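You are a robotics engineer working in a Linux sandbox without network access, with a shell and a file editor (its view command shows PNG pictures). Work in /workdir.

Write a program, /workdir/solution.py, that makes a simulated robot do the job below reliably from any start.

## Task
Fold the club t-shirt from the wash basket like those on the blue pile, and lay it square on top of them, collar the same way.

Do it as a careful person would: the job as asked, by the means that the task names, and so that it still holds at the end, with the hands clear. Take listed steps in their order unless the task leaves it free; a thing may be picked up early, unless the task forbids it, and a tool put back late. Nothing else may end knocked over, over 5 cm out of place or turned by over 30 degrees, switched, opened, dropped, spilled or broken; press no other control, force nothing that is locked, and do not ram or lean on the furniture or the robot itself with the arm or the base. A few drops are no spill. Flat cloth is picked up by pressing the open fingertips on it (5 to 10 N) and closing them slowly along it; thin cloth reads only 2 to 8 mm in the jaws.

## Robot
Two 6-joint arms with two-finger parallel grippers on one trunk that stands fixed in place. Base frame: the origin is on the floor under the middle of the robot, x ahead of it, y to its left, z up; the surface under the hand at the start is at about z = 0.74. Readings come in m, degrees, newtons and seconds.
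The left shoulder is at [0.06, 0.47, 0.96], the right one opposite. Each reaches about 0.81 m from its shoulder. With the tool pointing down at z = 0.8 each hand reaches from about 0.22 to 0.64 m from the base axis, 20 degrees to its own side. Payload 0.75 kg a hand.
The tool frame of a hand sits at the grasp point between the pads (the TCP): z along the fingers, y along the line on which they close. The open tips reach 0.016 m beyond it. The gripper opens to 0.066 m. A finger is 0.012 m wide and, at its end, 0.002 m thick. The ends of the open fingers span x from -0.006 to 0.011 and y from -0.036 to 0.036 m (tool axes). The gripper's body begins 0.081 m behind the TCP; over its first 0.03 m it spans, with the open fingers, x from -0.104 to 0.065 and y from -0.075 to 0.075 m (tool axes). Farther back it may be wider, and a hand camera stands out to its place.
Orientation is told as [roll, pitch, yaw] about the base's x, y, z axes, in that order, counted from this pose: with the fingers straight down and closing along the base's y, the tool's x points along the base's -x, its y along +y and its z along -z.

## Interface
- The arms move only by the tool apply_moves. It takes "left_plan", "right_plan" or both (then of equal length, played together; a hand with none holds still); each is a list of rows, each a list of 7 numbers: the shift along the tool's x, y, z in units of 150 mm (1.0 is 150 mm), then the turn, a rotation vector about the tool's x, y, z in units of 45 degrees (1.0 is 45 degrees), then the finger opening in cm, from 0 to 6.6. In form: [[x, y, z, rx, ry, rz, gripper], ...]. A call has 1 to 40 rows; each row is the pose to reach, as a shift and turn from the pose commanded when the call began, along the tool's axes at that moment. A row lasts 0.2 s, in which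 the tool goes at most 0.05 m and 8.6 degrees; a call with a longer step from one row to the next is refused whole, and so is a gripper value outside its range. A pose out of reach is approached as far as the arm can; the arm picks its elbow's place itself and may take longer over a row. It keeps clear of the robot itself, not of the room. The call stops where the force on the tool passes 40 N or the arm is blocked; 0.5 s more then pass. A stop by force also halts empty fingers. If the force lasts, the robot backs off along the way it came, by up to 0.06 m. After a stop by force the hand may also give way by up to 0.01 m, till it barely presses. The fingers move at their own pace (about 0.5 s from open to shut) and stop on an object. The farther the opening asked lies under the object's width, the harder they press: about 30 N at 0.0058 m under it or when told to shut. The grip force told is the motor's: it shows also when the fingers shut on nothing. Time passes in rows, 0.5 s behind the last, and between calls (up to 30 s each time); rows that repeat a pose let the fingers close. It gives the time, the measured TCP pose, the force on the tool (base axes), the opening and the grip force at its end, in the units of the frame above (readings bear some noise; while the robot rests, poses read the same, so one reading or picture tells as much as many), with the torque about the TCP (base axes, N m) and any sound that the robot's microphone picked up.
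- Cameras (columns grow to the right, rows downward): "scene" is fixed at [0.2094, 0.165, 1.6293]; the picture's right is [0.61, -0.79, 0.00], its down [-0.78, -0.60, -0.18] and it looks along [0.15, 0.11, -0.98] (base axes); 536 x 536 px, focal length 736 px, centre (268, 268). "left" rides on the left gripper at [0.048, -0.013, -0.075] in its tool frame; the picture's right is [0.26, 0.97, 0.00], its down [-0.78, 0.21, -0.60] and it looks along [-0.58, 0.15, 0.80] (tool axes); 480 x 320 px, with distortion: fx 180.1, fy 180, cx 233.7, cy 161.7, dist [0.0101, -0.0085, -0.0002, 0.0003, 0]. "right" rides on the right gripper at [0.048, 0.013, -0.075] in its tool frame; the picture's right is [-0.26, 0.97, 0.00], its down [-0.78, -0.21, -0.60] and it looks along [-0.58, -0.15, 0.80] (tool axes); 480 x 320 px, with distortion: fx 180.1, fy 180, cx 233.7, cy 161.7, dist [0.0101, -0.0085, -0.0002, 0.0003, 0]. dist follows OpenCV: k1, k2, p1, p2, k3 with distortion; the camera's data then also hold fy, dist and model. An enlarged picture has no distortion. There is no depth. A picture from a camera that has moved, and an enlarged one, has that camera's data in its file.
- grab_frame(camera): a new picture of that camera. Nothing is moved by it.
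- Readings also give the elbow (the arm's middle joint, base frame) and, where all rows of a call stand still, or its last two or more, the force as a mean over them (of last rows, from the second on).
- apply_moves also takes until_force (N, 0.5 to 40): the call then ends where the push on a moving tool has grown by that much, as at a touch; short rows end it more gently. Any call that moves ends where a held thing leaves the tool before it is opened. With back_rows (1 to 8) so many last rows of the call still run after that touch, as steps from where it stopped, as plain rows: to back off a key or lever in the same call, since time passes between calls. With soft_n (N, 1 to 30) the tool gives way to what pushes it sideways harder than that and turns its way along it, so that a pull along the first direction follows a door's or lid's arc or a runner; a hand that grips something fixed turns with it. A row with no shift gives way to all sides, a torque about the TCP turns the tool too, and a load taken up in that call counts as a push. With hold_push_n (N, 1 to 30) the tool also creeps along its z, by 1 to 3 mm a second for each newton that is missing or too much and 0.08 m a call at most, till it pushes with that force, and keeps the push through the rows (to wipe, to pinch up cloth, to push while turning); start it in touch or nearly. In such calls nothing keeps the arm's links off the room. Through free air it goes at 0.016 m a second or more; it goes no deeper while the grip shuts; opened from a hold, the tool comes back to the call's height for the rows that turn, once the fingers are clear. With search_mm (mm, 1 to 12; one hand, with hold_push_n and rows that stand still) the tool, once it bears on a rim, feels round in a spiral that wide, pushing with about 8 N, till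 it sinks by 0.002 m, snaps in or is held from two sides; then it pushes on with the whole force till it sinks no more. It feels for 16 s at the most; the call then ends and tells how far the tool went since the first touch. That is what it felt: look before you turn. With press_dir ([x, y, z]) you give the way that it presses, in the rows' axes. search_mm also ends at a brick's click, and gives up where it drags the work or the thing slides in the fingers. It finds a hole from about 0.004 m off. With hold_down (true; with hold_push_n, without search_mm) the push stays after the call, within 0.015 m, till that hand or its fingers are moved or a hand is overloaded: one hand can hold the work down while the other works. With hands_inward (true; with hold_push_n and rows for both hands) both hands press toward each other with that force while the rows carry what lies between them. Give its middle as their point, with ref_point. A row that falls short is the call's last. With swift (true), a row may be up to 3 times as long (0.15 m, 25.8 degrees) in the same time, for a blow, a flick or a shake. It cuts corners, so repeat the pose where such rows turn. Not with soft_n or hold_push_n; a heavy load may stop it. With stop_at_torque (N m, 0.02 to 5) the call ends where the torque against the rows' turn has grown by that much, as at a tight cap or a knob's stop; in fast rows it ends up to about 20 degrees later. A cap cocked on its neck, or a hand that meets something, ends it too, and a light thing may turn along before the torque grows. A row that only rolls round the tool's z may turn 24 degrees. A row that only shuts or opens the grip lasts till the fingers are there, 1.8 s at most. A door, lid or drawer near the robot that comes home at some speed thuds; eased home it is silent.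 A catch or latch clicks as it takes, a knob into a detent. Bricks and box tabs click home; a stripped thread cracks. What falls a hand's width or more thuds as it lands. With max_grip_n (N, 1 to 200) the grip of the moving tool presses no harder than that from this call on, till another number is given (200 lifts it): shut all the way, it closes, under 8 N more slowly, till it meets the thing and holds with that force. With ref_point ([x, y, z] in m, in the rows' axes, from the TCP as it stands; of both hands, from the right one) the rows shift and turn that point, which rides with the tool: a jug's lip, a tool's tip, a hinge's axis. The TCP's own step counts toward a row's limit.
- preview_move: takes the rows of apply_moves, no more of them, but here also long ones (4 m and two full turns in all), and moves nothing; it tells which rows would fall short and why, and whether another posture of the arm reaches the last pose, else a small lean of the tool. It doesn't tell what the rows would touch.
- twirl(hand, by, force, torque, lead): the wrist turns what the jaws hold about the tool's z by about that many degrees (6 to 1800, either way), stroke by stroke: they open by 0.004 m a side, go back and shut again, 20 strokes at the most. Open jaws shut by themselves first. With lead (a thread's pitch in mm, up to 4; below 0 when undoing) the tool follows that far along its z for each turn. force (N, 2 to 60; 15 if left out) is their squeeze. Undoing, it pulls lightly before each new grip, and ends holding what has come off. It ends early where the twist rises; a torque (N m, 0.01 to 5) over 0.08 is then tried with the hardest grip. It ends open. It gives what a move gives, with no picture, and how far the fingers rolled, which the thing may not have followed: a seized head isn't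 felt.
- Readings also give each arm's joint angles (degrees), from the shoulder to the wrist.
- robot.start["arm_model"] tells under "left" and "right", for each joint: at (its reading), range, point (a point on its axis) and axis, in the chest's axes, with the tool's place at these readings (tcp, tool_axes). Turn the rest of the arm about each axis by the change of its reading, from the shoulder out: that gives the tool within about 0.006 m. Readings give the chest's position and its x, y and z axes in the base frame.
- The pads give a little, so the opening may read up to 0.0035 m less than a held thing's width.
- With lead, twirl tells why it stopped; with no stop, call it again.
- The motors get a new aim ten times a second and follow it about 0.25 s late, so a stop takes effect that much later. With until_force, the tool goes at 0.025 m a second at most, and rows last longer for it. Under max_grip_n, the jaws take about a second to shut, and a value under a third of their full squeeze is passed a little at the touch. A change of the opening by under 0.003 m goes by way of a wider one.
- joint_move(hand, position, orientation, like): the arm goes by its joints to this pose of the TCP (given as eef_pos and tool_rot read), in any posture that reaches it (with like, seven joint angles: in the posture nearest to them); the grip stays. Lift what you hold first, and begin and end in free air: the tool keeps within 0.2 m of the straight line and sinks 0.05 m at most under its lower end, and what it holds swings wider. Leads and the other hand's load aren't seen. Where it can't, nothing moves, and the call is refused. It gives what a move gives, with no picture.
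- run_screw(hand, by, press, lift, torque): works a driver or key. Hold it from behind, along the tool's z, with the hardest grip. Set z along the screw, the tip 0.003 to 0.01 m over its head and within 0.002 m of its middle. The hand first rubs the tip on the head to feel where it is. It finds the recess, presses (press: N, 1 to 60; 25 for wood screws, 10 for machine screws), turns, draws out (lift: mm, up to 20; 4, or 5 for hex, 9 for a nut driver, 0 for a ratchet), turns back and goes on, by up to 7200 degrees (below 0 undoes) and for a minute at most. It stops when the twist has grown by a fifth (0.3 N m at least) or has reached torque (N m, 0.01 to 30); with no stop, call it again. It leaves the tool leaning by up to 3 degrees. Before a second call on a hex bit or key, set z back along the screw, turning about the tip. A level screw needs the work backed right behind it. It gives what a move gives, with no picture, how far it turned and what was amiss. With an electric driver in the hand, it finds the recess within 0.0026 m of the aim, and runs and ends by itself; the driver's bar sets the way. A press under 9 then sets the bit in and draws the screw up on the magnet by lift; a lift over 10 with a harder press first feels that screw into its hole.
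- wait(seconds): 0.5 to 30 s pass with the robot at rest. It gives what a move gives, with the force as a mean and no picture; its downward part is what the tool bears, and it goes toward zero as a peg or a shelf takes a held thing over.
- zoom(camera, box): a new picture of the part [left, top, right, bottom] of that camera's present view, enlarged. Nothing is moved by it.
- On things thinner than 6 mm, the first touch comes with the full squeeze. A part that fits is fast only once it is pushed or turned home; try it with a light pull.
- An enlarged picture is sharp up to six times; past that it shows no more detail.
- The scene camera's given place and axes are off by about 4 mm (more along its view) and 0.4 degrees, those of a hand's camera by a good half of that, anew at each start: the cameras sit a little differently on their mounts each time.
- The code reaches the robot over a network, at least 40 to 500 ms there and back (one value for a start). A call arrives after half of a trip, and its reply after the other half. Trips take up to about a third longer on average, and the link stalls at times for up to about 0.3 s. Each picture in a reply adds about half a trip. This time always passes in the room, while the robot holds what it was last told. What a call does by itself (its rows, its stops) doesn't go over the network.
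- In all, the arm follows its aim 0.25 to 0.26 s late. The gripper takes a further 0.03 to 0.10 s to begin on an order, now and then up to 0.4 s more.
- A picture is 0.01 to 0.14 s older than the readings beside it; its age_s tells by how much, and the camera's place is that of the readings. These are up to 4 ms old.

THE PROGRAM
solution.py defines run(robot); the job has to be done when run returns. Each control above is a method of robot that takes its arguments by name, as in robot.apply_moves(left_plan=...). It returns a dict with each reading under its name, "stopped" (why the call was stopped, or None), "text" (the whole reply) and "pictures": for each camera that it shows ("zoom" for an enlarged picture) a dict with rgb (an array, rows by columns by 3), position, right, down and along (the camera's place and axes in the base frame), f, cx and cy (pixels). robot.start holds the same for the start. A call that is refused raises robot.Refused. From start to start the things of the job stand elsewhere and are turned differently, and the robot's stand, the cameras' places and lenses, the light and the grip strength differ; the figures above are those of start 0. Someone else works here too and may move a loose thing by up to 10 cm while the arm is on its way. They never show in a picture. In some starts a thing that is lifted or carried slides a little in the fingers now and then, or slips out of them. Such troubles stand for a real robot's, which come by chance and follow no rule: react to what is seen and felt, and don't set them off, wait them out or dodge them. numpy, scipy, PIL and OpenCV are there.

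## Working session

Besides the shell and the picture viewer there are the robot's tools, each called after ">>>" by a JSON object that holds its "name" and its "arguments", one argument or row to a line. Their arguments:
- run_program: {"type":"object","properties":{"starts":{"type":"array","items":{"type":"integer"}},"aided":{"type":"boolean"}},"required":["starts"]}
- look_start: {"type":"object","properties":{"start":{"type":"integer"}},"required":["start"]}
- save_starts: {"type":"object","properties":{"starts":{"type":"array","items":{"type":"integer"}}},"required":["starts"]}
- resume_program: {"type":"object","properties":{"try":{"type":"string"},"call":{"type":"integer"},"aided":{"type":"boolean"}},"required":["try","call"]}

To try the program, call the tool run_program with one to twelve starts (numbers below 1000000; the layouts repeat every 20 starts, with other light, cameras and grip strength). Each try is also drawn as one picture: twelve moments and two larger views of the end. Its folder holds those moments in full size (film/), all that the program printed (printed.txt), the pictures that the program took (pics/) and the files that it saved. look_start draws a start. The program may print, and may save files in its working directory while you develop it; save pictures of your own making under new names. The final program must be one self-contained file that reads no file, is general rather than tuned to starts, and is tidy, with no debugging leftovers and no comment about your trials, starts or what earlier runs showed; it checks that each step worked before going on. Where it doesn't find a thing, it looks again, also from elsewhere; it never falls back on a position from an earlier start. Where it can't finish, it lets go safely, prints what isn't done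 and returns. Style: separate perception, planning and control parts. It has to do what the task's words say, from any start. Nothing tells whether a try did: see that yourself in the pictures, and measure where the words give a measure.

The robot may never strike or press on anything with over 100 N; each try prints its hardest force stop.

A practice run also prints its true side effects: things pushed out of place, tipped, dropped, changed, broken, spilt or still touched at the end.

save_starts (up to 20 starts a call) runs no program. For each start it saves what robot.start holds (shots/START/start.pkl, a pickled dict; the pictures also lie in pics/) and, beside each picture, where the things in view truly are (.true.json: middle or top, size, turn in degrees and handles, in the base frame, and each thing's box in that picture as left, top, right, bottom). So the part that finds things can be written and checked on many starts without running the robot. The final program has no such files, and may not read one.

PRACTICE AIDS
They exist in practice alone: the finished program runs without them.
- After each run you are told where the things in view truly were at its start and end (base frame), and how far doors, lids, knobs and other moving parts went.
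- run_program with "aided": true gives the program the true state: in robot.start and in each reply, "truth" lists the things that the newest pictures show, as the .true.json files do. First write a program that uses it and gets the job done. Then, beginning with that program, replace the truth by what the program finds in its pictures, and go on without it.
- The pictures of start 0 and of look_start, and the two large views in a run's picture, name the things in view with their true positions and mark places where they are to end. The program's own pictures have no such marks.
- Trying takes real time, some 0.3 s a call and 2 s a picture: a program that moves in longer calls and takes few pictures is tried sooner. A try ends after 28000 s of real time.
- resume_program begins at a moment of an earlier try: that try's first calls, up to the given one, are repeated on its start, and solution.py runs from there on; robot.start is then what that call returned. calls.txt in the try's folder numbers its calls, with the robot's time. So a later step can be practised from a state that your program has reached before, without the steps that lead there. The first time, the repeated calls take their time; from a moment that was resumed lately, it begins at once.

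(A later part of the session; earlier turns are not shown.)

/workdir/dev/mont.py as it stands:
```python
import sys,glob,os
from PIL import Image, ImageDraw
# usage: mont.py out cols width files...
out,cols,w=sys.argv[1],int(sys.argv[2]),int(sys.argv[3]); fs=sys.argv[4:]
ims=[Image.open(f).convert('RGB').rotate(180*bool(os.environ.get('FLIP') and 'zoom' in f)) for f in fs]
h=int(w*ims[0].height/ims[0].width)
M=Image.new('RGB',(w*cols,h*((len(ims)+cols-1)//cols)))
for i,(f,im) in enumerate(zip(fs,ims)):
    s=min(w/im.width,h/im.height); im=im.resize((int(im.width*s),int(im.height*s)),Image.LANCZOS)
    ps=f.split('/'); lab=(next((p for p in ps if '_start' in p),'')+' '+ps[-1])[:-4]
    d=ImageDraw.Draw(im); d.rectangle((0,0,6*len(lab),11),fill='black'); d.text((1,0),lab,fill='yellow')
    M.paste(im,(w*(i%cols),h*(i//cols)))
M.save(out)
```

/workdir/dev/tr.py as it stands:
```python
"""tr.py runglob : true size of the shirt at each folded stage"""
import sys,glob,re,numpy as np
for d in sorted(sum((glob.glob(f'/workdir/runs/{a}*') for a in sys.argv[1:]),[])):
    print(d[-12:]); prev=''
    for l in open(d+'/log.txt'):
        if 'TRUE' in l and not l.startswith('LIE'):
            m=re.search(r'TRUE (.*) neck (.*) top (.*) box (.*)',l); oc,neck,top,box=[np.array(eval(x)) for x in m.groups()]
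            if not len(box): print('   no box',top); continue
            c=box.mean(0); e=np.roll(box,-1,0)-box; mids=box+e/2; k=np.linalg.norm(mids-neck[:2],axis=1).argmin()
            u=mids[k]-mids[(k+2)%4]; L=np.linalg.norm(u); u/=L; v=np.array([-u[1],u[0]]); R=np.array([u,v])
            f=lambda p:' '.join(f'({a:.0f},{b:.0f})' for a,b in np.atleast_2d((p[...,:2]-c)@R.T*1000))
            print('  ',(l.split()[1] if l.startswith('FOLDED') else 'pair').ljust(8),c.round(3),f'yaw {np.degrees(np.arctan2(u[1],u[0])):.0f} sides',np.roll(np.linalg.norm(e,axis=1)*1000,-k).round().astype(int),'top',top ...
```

```bash
cd /workdir && cat src/b_perception.py
```

```text
# =============================================================================
# Perception
# =============================================================================

CLOTH_BLUE = 0.125
TABLE_SIZE = (0.604, 1.2)
BASKET_SIZE = np.array([0.23, 0.25])
BASKET_HEIGHT = 0.06

# How high the top of the cloth lies: spread, folded in thirds, folded in half, the pile, and the shirt on it.
FLAT, STRIP, PACKET, PILE, STACK = 0.006, 0.012, 0.02, 0.036, 0.058

# Outlines of the two fingers in the right hand's camera, as slopes of rays, by opening in cm.
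FINGER_OUTLINES = {
    3.4: np.array([
        [(-2, 0.06), (-0.69, 0.06), (-0.23, -0.19), (-0.18, -0.11), (-0.35, 1), (-2, 1)],
        [(2, -0.34), (0.76, -0.29), (0.12, -0.29), (0.13, -0.20), (0.60, 1), (2, 1)]]),
    6.6: np.array([
        [(-2, 0.42), (-0.88, 0.18), (-0.33, -0.14), (-0.28, -0.08), (-0.46, 1), (-2, 1)],
        [(2, -0.28), (0.92, -0.30), (0.31, -0.31), (0.32, -0.20), (0.98, 1), (2, 1)]]),
}


class Table(NamedTuple):
    """Where the table's edges are."""
    near: float
    left: float

    @property
    def far(self):
        return self.near + TABLE_SIZE[0]

    @property
    def right(self):
        return self.left - TABLE_SIZE[1]


# For each edge: the axis it bounds, and which way along that axis the table lies.
TABLE_SIDES = {'near': (0, 1), 'left': (1, -1), 'far': (0, -1)}


class Patch:
    """A rectangle of the table plane in square cells; arrays over it are indexed [x, y]."""

    def __init__(self, low, high, cell):
        self.low, self.cell = np.array(low, float), cell
        ticks = [np.arange(a, b, cell) for a, b in zip(low, high)]
        self.xy = np.stack(np.meshgrid(*ticks, indexing='ij'), -1)

    @classmethod
    def around(cls, xy, radius, cell):
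        return cls(xy - radius, xy + radius + cell / 2, cell)

    def sample(self, image, xy, beyond=0.0):
        index = np.moveaxis((np.atleast_2d(xy) - self.low) / self.cell, -1, 0)
        return ndimage.map_coordinates(np.asarray(image, np.float32), index, order=1, cval=beyond)

    def disc(self, radius):
        size = 2 * round(radius / self.cell) + 1
        return cv2.getStructuringElement(cv2.MORPH_ELLIPSE, (size, size))

    def morph(self, mask, operation, radius):
        return cv2.morphologyEx(mask.astype(np.uint8), operation, self.disc(radius)) > 0

    def blur(self, image, sigma):
        return cv2.GaussianBlur(np.asarray(image, np.float32), (0, 0), sigma / self.cell)


def blueness(colour):
    return (colour[..., 2] - colour[..., 0]) / (colour[..., 2] + colour[..., 0] + 0.2)


def redness(colour):
    return (colour[..., 0] - colour[..., 1]) / (colour[..., 0] + colour[..., 1] + 0.2)


class View:
    """A picture and its camera. Colours are scaled so that the bare table is white."""

    def __init__(self, picture, hand=None, opening=None):
        self.position = np.array(picture['position'], float)
        self.axes = np.column_stack([picture[k] for k in ('right', 'down', 'along')])
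        self.focal = np.array([picture['f'], picture.get('fy', picture['f'])])
        self.centre = np.array([picture['cx'], picture['cy']]) - 0.5
        self.radial = np.array(picture.get('dist', (0, 0))[:2])
        rgb = np.asarray(picture['rgb'], np.float32)
        self.free = self._past_fingers(rgb.shape[:2], hand, opening)
        plain = rgb[(self.free > 0) & (rgb[..., 2] < 1.15 * rgb[..., 0] + 5)]
        if len(plain) < 200:
            raise Setback('a camera is covered')
        self.colour = rgb / plain[plain[:, 2] >= np.percentile(plain[:, 2], 80)].mean(0)
        self.correction = np.zeros(6)

    def correct(self, change):
        """Turn the camera by a rotation vector (the first three numbers) and shift it."""
        self.mount = self.position  #DBG
        self.correction = change
        self.axes, self.position = cv2.Rodrigues(change[:3])[0] @ self.axes, self.position + change[3:]

    def _past_fingers(self, shape, hand, opening):
        free = np.full(shape, 255, np.uint8)
        if hand is None:
            return free
        (narrow, inner), (wide, outer) = FINGER_OUTLINES.items()
        outlines = inner + (outer - inner) * (opening - narrow) / (wide - narrow)
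        for outline in outlines * [1 if hand == 'right' else -1, 1]:
            cv2.fillPoly(free, [np.int32(self.centre + self.focal * outline)], 0)
        return cv2.erode(free, np.ones((round(0.11 * self.focal[0]),) * 2, np.uint8))

    def pixels(self, xy, height=0.0):
        points = np.concatenate([xy, np.full(xy.shape[:-1] + (1,), TABLE_Z + height)], -1)
        rays = (points - self.position) @ self.axes
        slopes = rays[..., :2] / np.maximum(rays[..., 2:], 1e-3)
        square = np.minimum(np.sum(slopes ** 2, -1, keepdims=True), 3.5)
        slopes = slopes * (1 + square * (self.radial[0] + square * self.radial[1]))
        return np.clip(self.centre + self.focal * slopes, -9999, 9999).astype(np.float32)

    def top(self, patch, height=0.0):
        """The patch as seen from above at that height: its colours, and where it is in sight."""
        pixels = self.pixels(patch.xy, height)
        colour = cv2.remap(self.colour, pixels, None, cv2.INTER_LINEAR,
                           borderMode=cv2.BORDER_REPLICATE)
        return colour, cv2.remap(self.free, pixels, None, cv2.INTER_LINEAR) == 255

    def box_around(self, xy):
        """A box of the picture's own shape that holds these table points with room to spare."""
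        pixels, frame = self.pixels(xy), np.array(self.free.shape[::-1])
        size = frame * min(1, np.max((np.ptp(pixels, axis=0) + 24) / frame))
        low = np.clip((pixels.min(0) + pixels.max(0) - size) / 2, 0, frame - size)
        return [int(value) for value in (*low, *(low + size))]


def edge_points(view, side, low, high):
    """Points along the table's edge on that side, sought between `low` and `high`."""
    axis, inward = TABLE_SIDES[side]
    corners = np.array([[0.1, -1.3], [0.95, 0.6]])
    corners[:, axis] = low, high
    patch = Patch(*corners, 0.004)
    colour, seen = view.top(patch)
    seen &= blueness(colour) <= 1.5 * CLOTH_BLUE
    light = patch.blur(colour[..., 0], 0.004)
    step = inward * (np.roll(light, -2, axis) - np.roll(light, 2, axis))
    step *= patch.morph(seen, cv2.MORPH_ERODE, 0.016) & (np.roll(light, -4 * inward, axis) > 0.55)
    step, xy = np.moveaxis(step, axis, 0)[4:-4], np.moveaxis(patch.xy, axis, 0)[4:-4]
    rows, columns = np.indices(step.shape)
    lines = []
    for slope in np.arange(-0.16, 0.161, 0.008):
        sheared = rows + np.round(slope * (columns - columns.mean())).astype(int)
        votes = np.clip(step[sheared % len(step), columns], 0, 0.25).sum(1)
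        lines.append((votes.max(), sheared[votes.argmax()]))
    line = max(lines, key=lambda entry: entry[0])[1]
    band = np.clip(line + np.arange(-3, 4)[:, None], 0, len(step) - 1), columns[:7]
    strength = step[band].max(0)
    weight = np.maximum(step[band] - 0.5 * strength, 0)[..., None] + 1e-9
    points = ((weight * xy[band]).sum(0) / weight.sum(0))[strength > 0.12]
    points = points[patch.sample(seen, points - 0.024 * inward * np.eye(2)[axis]) > 0.99]
    return points if len(points) >= 18 else points[:0]


def find_table(view):
    """The near and left edges of the table in the fixed camera's view."""
    near, left = edge_points(view, 'near', 0.05, 0.45), edge_points(view, 'left', -0.2, 0.7)
    if not len(near) or not len(left):
        raise Setback("the table's edges are not in sight")
    return Table(near=np.median(near[:, 0]), left=np.median(left[:, 1]))


def register(view, table, basket, usual=None):
    """Correct a hand camera's axes and place so that the table's edges run true.

    `usual` is the turn, in the camera's own axes, that a like view called for; with it one edge will do.
    """
    edges = {}
    for side in TABLE_SIDES:
        points = edge_points(view, side, getattr(table, side) - 0.15, getattr(table, side) + 0.15)
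        if side == 'far':
            points = points[length(points - basket.xy) > 0.25]
        if len(points) > 30:
            edges[side] = np.array([at(xy, 0) for xy in points]) - view.position
    expected = np.zeros(6) if usual is None else np.append(view.axes @ usual, np.zeros(3))
    trust = np.repeat([0.05 if usual is None else 0.35, 1.5], 3)

    def errors(change, side):
        rays, position = edges[side] @ cv2.Rodrigues(change[:3])[0].T, view.position + change[3:]
        axis = TABLE_SIDES[side][0]
        return position[axis] + rays[:, axis] * (TABLE_Z - position[2]) / rays[:, 2] - getattr(table, side)

    def misfit(change):
        nearness = {side: 0.8 / length(rays) ** 2 for side, rays in edges.items()}
        return np.concatenate([trust * (change - expected)]
                              + [nearness[side] * errors(change, side) for side in edges])

    change = least_squares(misfit, expected, loss='soft_l1', f_scale=0.01).x
    edges = {side: rays for side, rays in edges.items() if np.median(np.abs(errors(change, side))) < 0.02}
    change = least_squares(misfit, change, loss='soft_l1', f_scale=0.01).x
    if len(edges) < (2 if usual is None else 1) or length(change[:3]) > 0.2 or length(change[3:]) > 0.05:
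        raise Setback("the table's edges are not in sight")
    log('register', np.degrees(change[:3]).round(1), 'own', np.degrees(change[:3] @ view.axes).round(1), {s: (len(edges[s]), round(float(np.median(errors(change, s))), 3), round(float(np.std(errors(change, s))), 3)) for s in edges}, change[3:])  #DBG
    view.correct(change)


def basket_rim():
    """Points along the middle of the basket's rim, in the basket's own axes."""
    radius = 0.028
    core = BASKET_SIZE / 2 - radius
    outer = np.array([heading(a) for a in range(0, 360, 4)])
    outer /= np.abs(outer / (core + radius)).max(1, keepdims=True)
    inner = np.clip(outer, -core, core)
    return inner + radius * unit(outer - inner)


def find_basket(view, near_xy, within=0.13):
    """The basket's place from its bright rim. Its own x points away from the robot."""
    patch = Patch.around(np.asarray(near_xy), within + 0.171, 0.003)
    colour, seen = view.top(patch, BASKET_HEIGHT)
    light = patch.blur(colour[..., 1] + colour[..., 2], 0.002) / 2
    ridge = cv2.morphologyEx(light, cv2.MORPH_TOPHAT, patch.disc(0.012))
    ridge = np.minimum(ridge / 0.1, 1) * seen * (light > 0.55) * (blueness(colour) < CLOTH_BLUE)
    ridge, rim, fits = patch.blur(ridge, 0.002), basket_rim(), []
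    for yaw in range(-46, 47, 2):
        stamp = np.zeros((115, 115), np.float32)
        cells = np.round(Place(np.zeros(2), yaw).to_table(rim) / patch.cell).astype(int) + 57
        stamp[tuple(cells.T)] = 1 / len(rim)
        scores = cv2.matchTemplate(ridge, stamp, cv2.TM_CCORR)
        i, j = np.unravel_index(scores.argmax(), scores.shape)
        fits.append((scores[i, j], Place(patch.xy[i + 57, j + 57], yaw)))
    score, place = max(fits, key=lambda fit: fit[0])
    log('basket', round(float(score), 2), place)  #DBG
    return place if score > 0.25 else None


class Outline(NamedTuple):
    """Points along the edge of a shape, with the directions that point out of it."""
    points: np.ndarray
    normals: np.ndarray

    @classmethod
    def of_polygon(cls, corners, spacing=0.008):
        """The corners go round anticlockwise."""
        ring = np.vstack([corners, corners[:1]])
        run = np.concatenate([[0], np.cumsum(length(np.diff(ring, axis=0)))])
        marks = np.linspace(0, run[-1], round(run[-1] / spacing), endpoint=False)
        points = np.column_stack([np.interp(marks, run, column) for column in ring.T])
        along = unit(np.roll(points, -1, 0) - np.roll(points, 1, 0))
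        return cls(points, along[:, ::-1] * [1, -1])

    def part(self, keep):
        return Outline(self.points[keep], self.normals[keep])

    def placed(self, place):
        return Outline(place.to_table(self.points), self.normals @ place.axes)

    def mirrored(self, line, where=True):
        flip = np.reshape(where, (-1, 1))
        return Outline(np.where(flip, line.mirror(self.points), self.points),
                       np.where(flip, Place(np.zeros(2), line.yaw).mirror(self.normals), self.normals))


# The cut of the shirt. Its own origin is the neck, and x runs from the hem to the collar.
HALF_SHIRT = np.array([
    (0.0, 0.0), (0.003, 0.03), (0.013, 0.051), (-0.002, 0.066), (-0.029, 0.135), (-0.058, 0.19),
    (-0.097, 0.244), (-0.182, 0.196), (-0.171, 0.158), (-0.37, 0.154), (-0.422, 0.159)])
SHIRT_CORNERS = np.vstack([HALF_SHIRT, HALF_SHIRT[:0:-1] * [1, -1]])
SHIRT = Outline.of_polygon(SHIRT_CORNERS)
HEM_X, HEM_Y = HALF_SHIRT[-1]
CUFF = HALF_SHIRT[6]
COLLAR_X = HALF_SHIRT[:, 0].max()
SHIRT_LENGTH = COLLAR_X - HEM_X
EMBLEM, EMBLEM_AREA = np.array([-0.098, 0.0]), 0.0022


def folded_outline(long, wide):
    """The outline of a shirt folded to that size, collar showing."""
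    top, wide = HALF_SHIRT[:7], min(wide, 0.3)
    shoulder = (np.interp(wide / 2, top[:, 1], top[:, 0]), wide / 2)
    half = np.vstack([top[top[:, 1] < wide / 2], shoulder, (COLLAR_X - long, wide / 2)])
    return Outline.of_polygon(np.vstack([half, half[:0:-1] * [1, -1]]))


class Cover:
    """Where cloth, bare table and the red of the emblem show on a patch.

    For a thing of some thickness the cloth is its footprint.
    """

    def __init__(self, view, patch, thickness):
        self.patch, self.thickness = patch, thickness
        self.cloth = np.ones(patch.xy.shape[:2], bool)
        self.bare = ~self.cloth
        for height in (0.004, thickness):
            colour, self.seen = view.top(patch, height)
            self.dye = np.clip(blueness(colour) / (2 * CLOTH_BLUE), 0, 1)
            self.red = patch.morph(self.seen & (redness(colour) > 0.25), cv2.MORPH_OPEN, 0.003)
            dyed = patch.morph(self.seen & (self.dye > 0.5), cv2.MORPH_OPEN, 0.003) | self.red
            printed = patch.morph(self.red, cv2.MORPH_DILATE, 0.04)
            dyed |= printed & patch.morph(dyed, cv2.MORPH_CLOSE, 0.03)
            dyed = ndimage.binary_fill_holes(dyed)
            self.dark = patch.morph(~dyed & (colour[..., 0] < 0.3), cv2.MORPH_OPEN, 0.006)
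            self.cloth &= dyed
            self.bare |= self.seen & ~dyed
        self.shade = colour[..., 2]

    def furrows(self):
        """Where plain cloth shows the narrow shadow of a wrinkle."""
        plain = self.patch.morph(self.cloth & (self.dye > 0.95), cv2.MORPH_ERODE, 0.006)
        light = self.patch.blur(self.shade, 0.002)
        around = cv2.morphologyEx(light * plain, cv2.MORPH_CLOSE, self.patch.disc(0.012))
        return plain & (light < 0.86 * around)


class Edge:
    """The seen edge of a piece of cloth, onto which outlines can be fitted."""

    def __init__(self, points, normals):
        self.points, self.normals = points, normals
        self._tree = cKDTree(np.hstack([points, 0.02 * normals]))

    def gaps(self, outline):
        """How far each point of the outline is from a like-facing bit of edge, and from which."""
< truncated lines 320-370 >
...red & mask]
        self.emblem_area = len(print_cells) * patch.cell ** 2
        self.emblem = print_cells.mean(0) if self.emblem_area > 1e-4 else None
        rings = cv2.findContours(mask.astype(np.uint8), cv2.RETR_EXTERNAL, cv2.CHAIN_APPROX_NONE)[0]
        ring = patch.low + patch.cell * max(rings, key=len)[:, 0, ::-1]
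        edge = Outline.of_polygon(ndimage.gaussian_filter1d(ring, 1.2, axis=0, mode='wrap'), 0.004)
        edge = Outline(edge.points + edge.normals * patch.cell / 2, edge.normals)
        in_sight = patch.sample(cover.bare | mask, edge.points + 0.006 * edge.normals) > 0.5
        self.hidden_edge = 0.004 * np.sum(~in_sight)
        self.edge = Edge(*(edge.part(in_sight) if in_sight.sum() > 20 else edge))
        self._distances = patch.cell * cv2.distanceTransform(np.uint8(~mask), cv2.DIST_L2, 5)

    def distance(self, xy):
        return self.cover.patch.sample(self._distances, xy, beyond=1.0)

    def creases(self):
        """Long straight stretches of the edge that run along the table; the cloth is on their left."""
        hull = cv2.convexHull(self.edge.points.astype(np.float32))
        corners = cv2.approxPolyDP(hull, 0.018, True)[:, 0]
        for start, end in zip(corners, np.roll(corners, -1, 0)):
            if abs(end[1] - start[1]) > 0.22:
                stretch = np.linspace([0, 0], [length(end - start), 0], 40)
                line = self.edge.snap(Outline(stretch, np.tile([0, -1], (40, 1))),
                                      Place(start, bearing(end - start)))
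                if 0.004 * np.sum(np.abs(line.to_own(self.edge.points)[:, 1]) < 0.012) > 0.27:
                    yield line

    def tip(self, direction, near=None, within=0.07):
        """The point of the edge that stands out farthest that way, if need be near a given point."""
        points = self.edge.points
        if near is not None:
            distance = length(points - near)
            points = points[distance <= max(within, distance.min())]
        return points[np.argmax(points @ direction)]

    def corners(self, direction):
        """The corners of the cloth, sharp ones that stand out that way first."""
        def merit(tip):
            fullness = np.sum(length(self.cells - tip) < 0.045) * (self.cover.patch.cell / 0.045) ** 2 / np.pi
            return tip @ direction - 2.5 * max(fullness - 0.3, 0)

        corners = []
        for tip in sorted((self.tip(heading(a)) for a in range(0, 360, 15)), key=merit, reverse=True):
            if all(length(tip - other) > 0.05 for other in corners):
                corners.append(tip)
        return corners

    def inward(self, tip):
        """The direction from a tip into the cloth behind it."""
        return unit(self.cells[length(self.cells - tip) < 0.06].mean(0) - tip)

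    def behind(self, tip):
        """Where to pinch to get hold of a tip."""
        return tip + 0.025 * self.inward(tip)


def find_cloths(view, table, thickness, besides=None):
    """The pieces of cloth on the table, the largest first, leaving out the folded `besides`."""
    patch = Patch((table.near - 0.08, table.right + 0.03), (table.far + 0.04, table.left + 0.08), 0.002)
    cover = Cover(view, patch, thickness)
    wanted = cover.cloth if besides is None else cover.cloth & ~besides.holds(patch.xy, 0.012)
    labels, _ = ndimage.label(wanted)
    areas = np.bincount(labels.ravel())[1:] * patch.cell ** 2
    return [Cloth(cover, labels == k + 1) for k in np.argsort(-areas) if areas[k] > 0.009]


def shift_seen(view, cloth, xy):
    """Where a close view has the cloth round a point, less where the map has it; and the misfit."""
    close = Cover(view, Patch.around(xy, 0.1, 0.002), cloth.cover.thickness)
    weight = np.exp(-0.5 * (length(close.patch.xy - xy) / 0.045) ** 2) * (close.seen & ~close.dark)
    weight = np.float32(weight / max(weight.sum(), 1))
    wide = Patch.around(xy, 0.13, 0.002)
    mapped = wide.blur(cloth.cover.patch.sample(cloth.cover.dye, wide.xy), 0.002)
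    dye = close.patch.blur(close.dye, 0.003)
    misfit = (cv2.matchTemplate(mapped ** 2, weight, cv2.TM_CCORR) + np.sum(weight * dye ** 2)
              - 2 * cv2.matchTemplate(mapped, weight * dye, cv2.TM_CCORR))
    shifts = -Patch.around(np.zeros(2), 0.03, 0.002).xy
    best = np.unravel_index(np.argmin(misfit + 15 * length(shifts) ** 2), misfit.shape)
    show('close', view, Patch.around(xy, 0.1, 0.001), None, [cloth.edge.points + shifts[best]], [xy, xy + shifts[best]], f'{shifts[best]} {misfit[best]:.3f}', cloth.cover.thickness)  #DBG
    return shifts[best], misfit[best]


class Lie:
    """A reading of the cloth as the flat shirt, with what is beyond a crease folded over or under."""

    def __init__(self, cloth, place, crease):
        if crease.to_own(place.to_table([HEM_X / 3, 0]))[1] < 0:
            place = Place(crease.mirror(place.xy), wrap(2 * crease.yaw - place.yaw))
        self.cloth, self.place, self.crease = cloth, place, crease
        flat = SHIRT.placed(place)
        self.beyond = crease.to_own(flat.points)[:, 1] < 0
        outline = flat.mirrored(crease, self.beyond)
        self.agreement = cloth.edge.agreement(outline, 0.012)
        cut = Outline(cloth.edge.points, cloth.edge.normals).part(crease.to_own(cloth.edge.points)[:, 1] > 0.02)
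        explained = Edge(*outline).agreement(cut, 0.013).mean()
        missing = np.clip(cloth.distance(outline.points) / 0.04 - 0.25, 0, 1).mean()
        cells = cloth.cells[::197]
        depths = [depth_in(SHIRT_CORNERS, place.to_own(xy)) for xy in (cells, crease.mirror(cells))]
        self.spill = np.mean(np.max(depths, axis=0) < -0.015)
        self.face_up = cloth.emblem is not None and \
            length(cloth.emblem - self.where(EMBLEM)) < 0.09 - 0.045 * min(cloth.emblem_area / EMBLEM_AREA, 1)
        self.score = explained - missing - self.spill - 0.03 * heading(place.yaw)[1]
        if cloth.emblem_area > 1e-3:
            self.score += 0.1 if self.face_up else -0.2
        self.outline, self.parts = outline, (explained, missing)  #DBG

    def where(self, own, place=None):
        """Where a point of the shirt lies."""
        xy = (place or self.place).to_table(own)
        return xy if self.crease.to_own(xy)[1] > 0 else self.crease.mirror(xy)

    def _is_free(self, own, margin):
        """Whether the part on the other side of the crease leaves this point of the shirt alone."""
        opposite = self.place.to_own(self.crease.mirror(self.place.to_table(own)))
        return depth_in(SHIRT_CORNERS, opposite)[0] < -margin

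    def _corner(self, own, inner, within):
        """Where to pinch the corner of the cloth that stands for this corner of the shirt."""
        xy = self.where(own)
        tip = self.cloth.tip(unit(xy - self.where(inner)), xy, within + 0.015)
        return self.cloth.behind(tip) if length(tip - xy) < within else None

    def _on_crease(self, own):
        return self.crease.to_own(self.where(own))[1] < 0.06

    def hem_corner(self, side):
        own = np.array([HEM_X, side * HEM_Y])
        if self._is_free(own, 0.0) or self._on_crease(own):
            return self._corner(own, own + [0.05, -0.03 * side], 0.075)
        return None

    def cuff_across(self, side):
        """The cuff diagonally across from that hem corner, unless the crease runs between the two."""
        own = CUFF * [1, -side]
        if self._on_crease(own):
            usable = not self._on_crease([HEM_X, side * HEM_Y])
        else:
            usable = self._is_free(own, 0.0)
        return self._corner(own, own + [0, 0.04 * side], 0.045) if usable else None

    def free_shoulder(self, side):
        for own in np.array([(-0.042, 0.115), (-0.032, 0.088), (-0.058, 0.15), (-0.075, 0.18)]) * [1, side]:
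            xy, points = self.where(own, self.top), self.cloth.edge.points
            rim = points[length(points - self.where(own + [0.03, 0])).argmin()]
            if self._is_free(own, 0.008) and length(rim - xy) < 0.06:
                inward = self.cloth.inward(rim)
                xy = xy + (0.021 - (xy - rim) @ inward) * inward
                on_cloth = self.cloth.distance(xy) == 0 and length(points - xy).min() > 0.012
                return xy if on_cloth else self.cloth.behind(rim)
        return None

    def folded(self, side):
        """What share of that side's edge lies close by the crease or beyond it."""
        points = self.place.to_table(SHIRT.points[SHIRT.points[:, 1] * side > 0.1])
        return np.mean(self.crease.to_own(points)[:, 1] < 0.03)

    def _fitted(self, keep, reach):
        keep = keep & ~self.beyond
        return self.cloth.edge.snap(SHIRT.part(keep), self.place, (reach,) * 4) if keep.sum() > 15 else self.place

    @property
    def top(self):
        """The shirt's place as its collar and shoulders have it."""
        x, y = SHIRT.points.T
        return self._fitted((x > -0.06) & (np.abs(y) < 0.17), 0.01)

    def bottom(self, side):
        """The shirt's place as the hem corner of that side has it."""
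        x, y = SHIRT.points.T
        return self._fitted((x < -0.28) & (y * side > 0), 0.015)

    def shows(self, x_range, y_range):
        """How well the stretch of the shirt's edge within these own coordinates is seen."""
        x, y = SHIRT.points.T
        keep = (min(x_range) <= x) & (x <= max(x_range)) & (min(y_range) <= y) & (y <= max(y_range))
        return self.agreement[keep].mean()

    def collar(self):
        return self.shows((-0.02, 0.02), (-0.06, 0.06))

    def shoulder(self, side):
        return self.shows((-0.06, 0.02), (0.055 * side, 0.15 * side))

    def sleeve(self, side):
        return self.shows((-0.19, 0), (0.16 * side, 0.3 * side))

    def flank(self, side):
        return self.shows((-0.41, -0.25), (0.14 * side, 0.2 * side))

    def hem(self, side):
        return self.shows((-0.45, -0.418), (0, 0.155 * side))


def read_lie(cloth):
    """The best reading of the cloth, with no crease or with one along a straight edge."""
    nowhere = Place(cloth.centre - [0, 2], 0.0)
    lies = [Lie(cloth, place, nowhere) for place in cloth.edge.candidates(SHIRT)]
    for crease in cloth.creases():
        crease = crease.shifted(0, -0.004)
        cut = Outline(cloth.edge.points, cloth.edge.normals).part(crease.to_own(cloth.edge.points)[:, 1] > 0.02)
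        unfolded = Edge(*np.hstack([cut, cut.mirrored(crease)]))
        lies += [Lie(cloth, place, crease) for place in unfolded.candidates(SHIRT, 60)]
    return max(lies, key=lambda lie: lie.score)


def find_emblem(cover, near, share=0.55):
    """The place of the emblem nearest to `near` of which that share shows, facing about the same way."""
    labels, count = ndimage.label(cover.red)
    blots = [cover.patch.xy[labels == k + 1] for k in range(count)]
    blots = [cells for cells in blots if len(cells) * cover.patch.cell ** 2 > share * EMBLEM_AREA]
    cells = min(blots, key=lambda cells: length(cells.mean(0) - near.xy), default=None)
    if cells is None or length(cells.mean(0) - near.xy) > 0.125:
        return None
    narrow_way = np.linalg.eigh(np.cov(cells.T))[1][:, 0]
    return Place(cells.mean(0), near.yaw + wrap(bearing(narrow_way) - near.yaw, 180))


class Folded:
    """A shirt that is folded to a rectangle: its middle, its size, and how neat it is."""

    def __init__(self, cloth, yaw=None):
        self.cloth, self.thickness = cloth, cloth.cover.thickness
        sides = cv2.minAreaRect(cloth.cells[::7].astype(np.float32))[1]
        if yaw is not None:
            sides = np.ptp(Place(cloth.centre, yaw).to_own(cloth.edge.points), axis=0)
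        outline = folded_outline(max(sides), min(sides) - 0.01)
        places = [p for p in cloth.edge.candidates(outline) if yaw is None or abs(wrap(p.yaw - yaw)) < 45]
        self._measure(max(places, key=lambda p: cloth.edge.agreement(outline.placed(p)).mean(),
                          default=Place(cloth.centre, yaw)))
        for _ in range(2):
            self._measure(cloth.edge.snap(self.outline, self.neck, reaches=(0.03,) * 4))
        self._judge()

    @property
    def neck(self):
        return self.place.shifted(self.long / 2 - COLLAR_X)

    @property
    def outline(self):
        return folded_outline(self.long, self.wide)

    def _measure(self, place):
        points = place.to_own(self.cloth.edge.points)
        normals = self.cloth.edge.normals @ place.axes.T

        def side(direction):
            facing = normals @ direction
            return np.median(points[facing >= min(0.85, facing.max())] @ direction)

        top, bottom = points[:, 0].max(), -side([-1, 0])
        left, right = side([0, 1]), -side([0, -1])
        self.long, self.wide = max(top - bottom, 0.1), max(left - right, 0.05)
        self.place = place.shifted((top + bottom) / 2, (left + right) / 2)

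    def _judge(self):
        cover, points = self.cloth.cover, self.neck.to_own(self.cloth.edge.points)
        depths = depth_in(self.outline.points, points[points[:, 0] < -0.025])
        self.bulge, self.dent = -depths.min(initial=0), depths.max(initial=0)
        furrows = cover.patch.xy[cover.furrows()]
        from_neck = length(furrows - self.neck.xy)
        on_show = self.holds(furrows, -0.018) & (from_neck > 0.06) & (from_neck < 0.22)
        self.wrinkled = on_show.sum() * cover.patch.cell ** 2
        emblem = find_emblem(cover, self.neck.shifted(*EMBLEM))
        self.emblem = emblem and Place(self.neck.to_own(emblem.xy), emblem.yaw - self.place.yaw)

    def holds(self, xy, margin=0.0):
        half = np.array([self.long, self.wide]) / 2 + margin
        return (np.abs(self.place.to_own(xy)) <= half).all(-1)

    def surroundings(self, margin):
        """The corners of a rectangle that leaves that margin round the shirt."""
        half = np.array([self.long, self.wide]) / 2 + margin
        return self.place.to_table(half * [(1, 1), (-1, 1), (-1, -1), (1, -1)])

    def follow(self, view, table):
        """The shirt as it lies now, near its place and maybe touching another; None if it lost its shape."""
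        cloths = find_cloths(view, table, self.thickness)
        emblem = cloths and find_emblem(cloths[0].cover, self.neck.shifted(*self.emblem.xy), 0.3)
        if not emblem:
            return None
        cloth = min(cloths, key=lambda cloth: cloth.distance(emblem.xy))
        neck = Place(emblem.xy, emblem.yaw - self.emblem.yaw).shifted(*-self.emblem.xy)
        guess = neck  #DBG
        neck = cloth.edge.snap(self.outline, neck, reaches=(0.01,) * 4)
        log('follow', neck.shifted(COLLAR_X - self.long / 2), guess.to_own(neck.xy), round(neck.yaw - guess.yaw, 1), cloth.edge.agreement(self.outline.placed(neck)).mean().round(2))  #DBG
        if cloth.edge.agreement(self.outline.placed(neck)).mean() < 0.45:
            return None
        moved = copy(self)
        moved.cloth, moved.place = cloth, neck.shifted(COLLAR_X - self.long / 2)
        cloth.view = view  #DBG
        return moved
```

```bash
cd /workdir && R=runs/060_start223; python3 dev/mont.py /tmp/m.png 4 480 $R/pics/158_scene.png $R/pics/161_scene.png $R/pics/164_scene.png $R/pics/167_scene.png $R/pics/170_scene.png $R/pics/173_scene.png $R/d004_strip.png $R/d007_packet.png $R/pics/157_right.png $R/pics/160_right.png $R/pics/163_right.png $R/pics/166_right.png
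```

```text
(no output)
```

View /tmp/m.png

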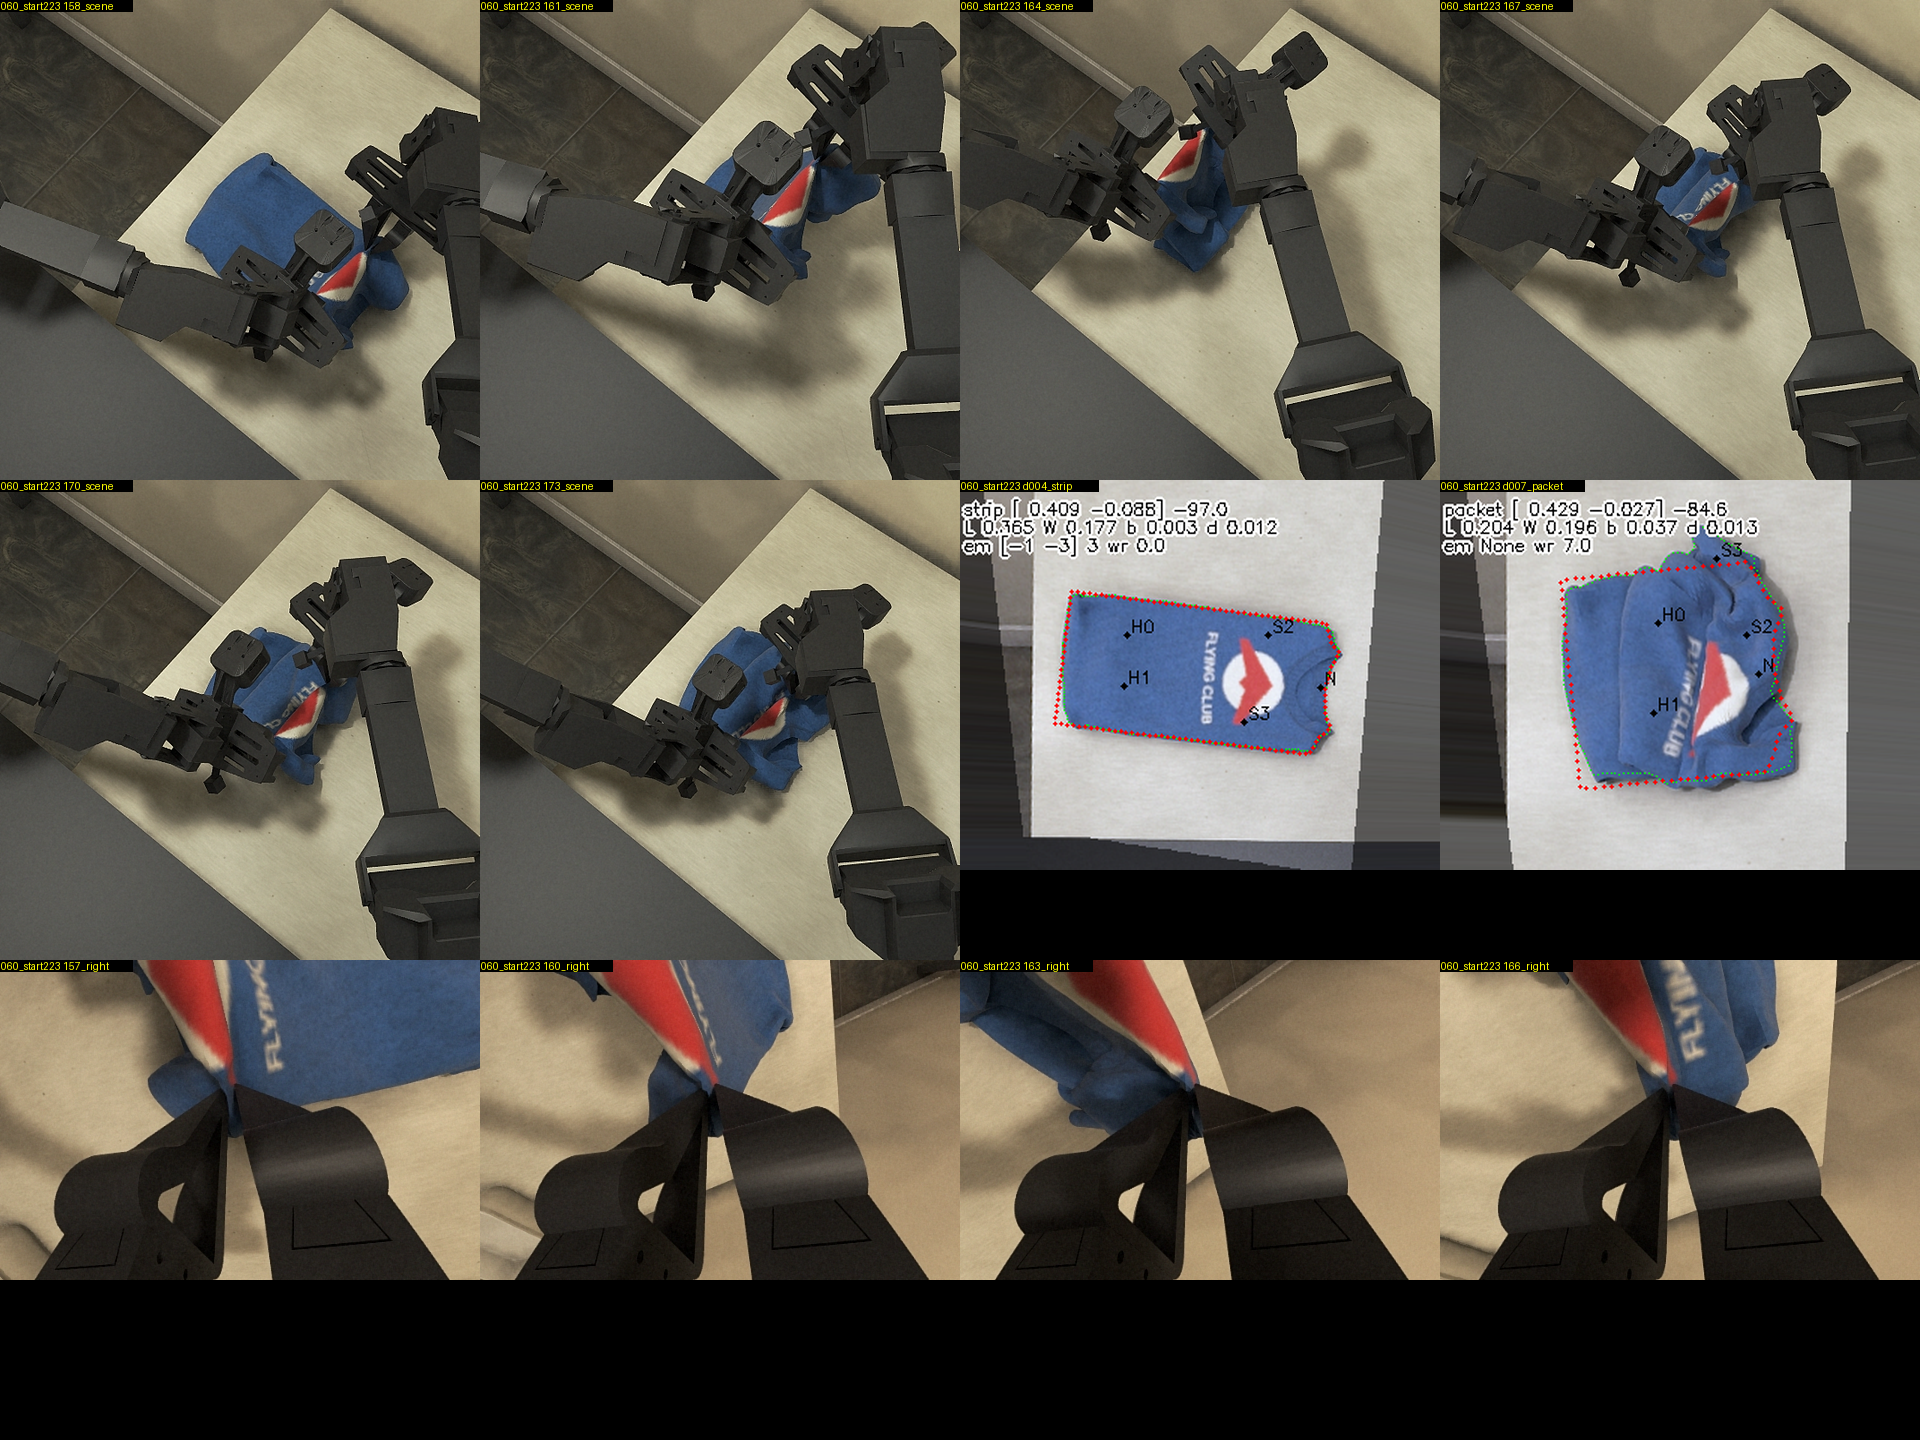

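```bash
cd /workdir; for r in 054 055 056 057 058 059; do python3 dev/tr.py $r; done 2>&1 | cut -c1-220; ls runs/05[3-9]*/d*top*.png
```

```text
054_start180
054_start181
Traceback (most recent call last):
  File "/workdir/dev/tr.py", line 7, in <module>
    m=re.search(r'TRUE (.*) neck (.*) top (.*) box (.*)',l); oc,neck,top,box=[np.array(eval(x)) for x in m.groups()]
                                                                                                         ^^^^^^^^
AttributeError: 'NoneType' object has no attribute 'groups'
055_start181
Traceback (most recent call last):
  File "/workdir/dev/tr.py", line 7, in <module>
    m=re.search(r'TRUE (.*) neck (.*) top (.*) box (.*)',l); oc,neck,top,box=[np.array(eval(x)) for x in m.groups()]
                                                                                                         ^^^^^^^^
AttributeError: 'NoneType' object has no attribute 'groups'
056_start202
   |strip   [ 0.372 -0.21 ] yaw -99 sides [171 419 173 415] top 0.764 neck (214,-3) H (-208,18) (-208,-29) S (132,49) (132,-68)
   |strip   [ 0.381 -0.136] yaw -97 sides [178 318 172 317] top 0.772 neck (167,1) H (-72,26) (-87,-37) S (85,52) (86,-66)
   |packet  [ 0.404 -0.032] yaw -96 sides [203 192 169 196] top 0.785 neck (109,-7) H (27,35) (20,-32) S (35,46) (58,-37)
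   pair     [ 0.342 -0.503] yaw 5 sides [204 193 166 196] top 0.781 neck (111,-8) H (31,35) (22,-32) S (37,46) (61,-35)
   |top     [ 0.681 -0.869] yaw 18 sides [204 195 166 196] top 0.779 neck (112,-7) H (32,36) (23,-33) S (38,46) (61,-35)
056_start203
   |strip   [ 0.383 -0.197] yaw -104 sides [138 441 188 418] top 0.771 neck (207,15) H (-229,59) (-192,-55) S (135,51) (91,-57)
   |strip   [ 0.371 -0.198] yaw -99 sides [163 420 143 423] top 0.771 neck (220,-5) H (-178,4) (-178,3) S (140,58) (112,-47)
   |strip   [ 0.39 -0.13] yaw -98 sides [160 332 176 316] top 0.783 neck (174,-5) H (-151,41) (-149,12) S (92,59) (64,-47)
   |packet  [ 0.426 -0.031] yaw -92 sides [203 173 180 199] top 0.797 neck (118,-11) H (-71,31) (-64,6) S (35,40) (24,-17)
   pair     [ 0.348 -0.471] yaw 3 sides [201 192 167 207] top 0.81 neck (126,-10) H (-72,45) (-66,16) S (40,41) (29,-14)
   |top     [ 0.601 -0.815] yaw -1 sides [205 194 166 208] top 0.81 neck (128,-10) H (-75,46) (-68,18) S (42,41) (29,-13)
056_start204
   |strip   [ 0.377 -0.194] yaw -100 sides [167 418 151 410] top 0.768 neck (209,14) H (-164,7) (-198,-24) S (149,52) (129,-73)
   |strip   [ 0.396 -0.122] yaw -99 sides [168 314 163 326] top 0.78 neck (163,14) H (-98,4) (-109,-42) S (102,51) (86,-75)
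   |packet  [ 0.437 -0.034] yaw -87 sides [168 192 165 203] top 0.789 neck (103,14) H (-5,-28) (-19,-70) S (44,51) (14,-71)
   pair     [ 0.357 -0.513] yaw -4 sides [167 191 157 209] top 0.795 neck (103,13) H (-3,-33) (-20,-83) S (44,48) (20,-74)
   |top     [ 0.627 -0.775] yaw 3 sides [167 192 157 208] top 0.795 neck (104,13) H (-3,-34) (-20,-83) S (45,48) (20,-75)
056_start207
056_start208
   |strip   [ 0.377 -0.202] yaw -101 sides [163 404 158 414] top 0.767 neck (214,3) H (-189,2) (-193,-69) S (140,45) (122,-72)
   |strip   [ 0.387 -0.132] yaw -101 sides [165 301 182 297] top 0.783 neck (158,3) H (-108,11) (-111,-60) S (85,46) (66,-72)
   |packet  [ 0.424 -0.008] yaw -95 sides [178 191 175 199] top 0.782 neck (110,7) H (24,6) (-8,-76) S (36,45) (17,-62)
   pair     [ 0.347 -0.392] yaw 2 sides [179 192 170 200] top 0.781 neck (111,8) H (25,4) (-9,-79) S (37,43) (19,-64)
   |top     [ 0.619 -0.63 ] yaw 3 sides [180 192 168 202] top 0.78 neck (111,9) H (26,3) (-8,-79) S (38,42) (20,-65)
056_start210
057_start220
   |strip   [ 0.373 -0.201] yaw -99 sides [183 418 164 414] top 0.763 neck (218,8) H (-207,21) (-198,-11) S (147,60) (126,-45)
   |strip   [ 0.384 -0.132] yaw -101 sides [183 338 168 316] top 0.786 neck (174,8) H (-118,58) (-106,-25) S (102,60) (82,-46)
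   |packet  [ 0.409 -0.039] yaw -100 sides [192 192 179 195] top 0.794 neck (108,13) H (-18,71) (-12,-37) S (41,47) (-2,-30)
   pair     [ 0.354 -0.356] yaw 3 sides [200 188 178 202] top 0.794 neck (113,7) H (-15,73) (-13,-47) S (46,42) (3,-34)
057_start222
   |strip   [ 0.364 -0.207] yaw -100 sides [159 423 158 414] top 0.765 neck (217,5) H (-207,13) (-205,-19) S (137,71) (128,-60)
   |strip   [ 0.381 -0.131] yaw -98 sides [159 327 161 320] top 0.783 neck (170,6) H (-95,62) (-89,-41) S (89,70) (82,-61)
   |packet  [ 0.415 -0.022] yaw -93 sides [172 183 170 203] top 0.785 neck (109,-0) H (19,61) (2,-51) S (35,64) (26,-56)
   pair     [ 0.344 -0.49 ] yaw 3 sides [172 180 169 208] top 0.785 neck (110,-2) H (18,60) (6,-55) S (36,61) (32,-59)
   pair     [ 0.669 -0.88 ] yaw 4 sides [173 180 169 207] top 0.785 neck (110,-2) H (18,60) (7,-55) S (36,61) (32,-59)
   |top     [ 0.449 -0.881] yaw -9 sides [165 186 160 181] top 0.841 neck (83,-6) H (50,70) (32,-44) S (13,50) (54,-44)
057_start223
   |strip   [ 0.367 -0.201] yaw -99 sides [164 419 149 415] top 0.761 neck (214,-0) H (-198,19) (-202,-10) S (138,64) (117,-55)
   |strip   [ 0.382 -0.127] yaw -100 sides [161 344 160 317] top 0.787 neck (168,2) H (-105,45) (-105,-26) S (91,67) (70,-52)
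   |packet  [ 0.414 -0.028] yaw -97 sides [170 195 172 194] top 0.787 neck (103,-2) H (3,44) (-9,-40) S (31,61) (10,-45)
   pair     [ 0.37 -0.49] yaw 4 sides [168 191 173 201] top 0.786 neck (103,-0) H (4,48) (-6,-42) S (31,61) (14,-43)
   pair     [ 0.62  -0.833] yaw 1 sides [169 191 175 201] top 0.785 neck (104,-1) H (4,49) (-5,-44) S (32,60) (19,-43)
   |top     [ 0.357 -0.838] yaw -2 sides [188 189 159 199] top 0.824 neck (102,-9) H (32,59) (27,-39) S (38,53) (58,-34)
057_start227
   |strip   [ 0.372 -0.2  ] yaw -97 sides [180 423 157 415] top 0.763 neck (215,13) H (-208,13) (-193,-13) S (153,38) (131,-55)
   |strip   [ 0.377 -0.138] yaw -96 sides [182 323 170 310] top 0.776 neck (164,14) H (-78,20) (-84,-42) S (102,41) (80,-54)
   |packet  [ 0.399 -0.027] yaw -96 sides [194 210 172 212] top 0.792 neck (115,8) H (23,16) (9,-49) S (53,40) (36,-46)
   pair     [ 0.357 -0.503] yaw -2 sides [195 208 170 216] top 0.793 neck (115,9) H (24,14) (10,-53) S (52,39) (37,-47)
   pair     [ 0.674 -0.863] yaw 9 sides [195 209 167 215] top 0.792 neck (116,9) H (24,14) (11,-52) S (53,39) (38,-48)
   pair     [ 0.674 -0.863] yaw 9 sides [195 209 167 215] top 0.792 neck (116,9) H (24,14) (11,-52) S (53,39) (38,-48)
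   pair     [ 0.674 -0.863] yaw 9 sides [195 209 167 215] top 0.792 neck (116,9) H (24,14) (11,-52) S (53,39) (38,-48)
   |top     [ 0.421 -0.888] yaw -7 sides [202 188 154 187] top 0.833 neck (105,3) H (101,34) (94,-23) S (48,38) (95,3)
057_start229
057_start238
   |strip   [ 0.368 -0.212] yaw -99 sides [169 419 162 413] top 0.762 neck (212,1) H (-202,18) (-205,-17) S (134,55) (127,-51)
   |strip   [ 0.38  -0.139] yaw -97 sides [168 330 178 311] top 0.78 neck (163,1) H (-91,59) (-67,-58) S (85,54) (79,-51)
   |packet  [ 0.414 -0.026] yaw -92 sides [177 198 166 225] top 0.78 neck (112,6) H (10,51) (36,-75) S (35,48) (32,-44)
   pair     [ 0.357 -0.484] yaw -1 sides [174 194 168 230] top 0.779 neck (113,7) H (11,51) (39,-76) S (36,47) (36,-45)
   pair     [ 0.681 -0.861] yaw -4 sides [172 192 169 230] top 0.781 neck (112,10) H (10,52) (39,-74) S (37,49) (37,-42)
   |top     [ 0.444 -0.885] yaw -5 sides [172 179 154 181] top 0.834 neck (86,-42) H (87,51) (54,-66) S (52,39) (79,-16)
058_start222
   pair     [ 0.344 -0.49 ] yaw 3 sides [172 180 169 208] top 0.785 neck (110,-2) H (18,60) (6,-55) S (36,61) (32,-59)
   pair     [ 0.651 -0.712] yaw 1 sides [173 181 170 209] top 0.785 neck (110,-2) H (19,61) (8,-55) S (37,62) (32,-59)
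   |top     [ 0.434 -0.845] yaw 16 sides [215 163 166 161] top 0.82 neck (97,-35) H (41,91) (43,-30) S (40,41) (68,-25)
059_start222
   pair     [ 0.344 -0.49 ] yaw 3 sides [172 180 169 208] top 0.785 neck (110,-2) H (18,60) (6,-55) S (36,61) (32,-59)
   pair     [ 0.678 -0.844] yaw 4 sides [173 181 169 207] top 0.785 neck (110,-2) H (19,61) (8,-54) S (37,62) (32,-58)
   |top     [ 0.438 -0.891] yaw -11 sides [172 178 164 178] top 0.827 neck (93,-12) H (31,78) (31,-40) S (30,61) (55,-38)
runs/053_start164/d008_top.png
runs/054_start181/d028_top.png
runs/054_start182/d034_top.png
runs/054_start185/d034_top.png
runs/054_start186/d035_top.png
runs/056_start202/d038_top.png
runs/056_start203/d031_top.png
runs/056_start204/d031_top.png
runs/056_start208/d026_top.png
runs/057_start222/d038_top.png
runs/057_start223/d029_top.png
runs/057_start227/d028_top.png
runs/057_start238/d035_top.png
runs/058_start222/d004_top.png
runs/059_start222/d004_top.png
```

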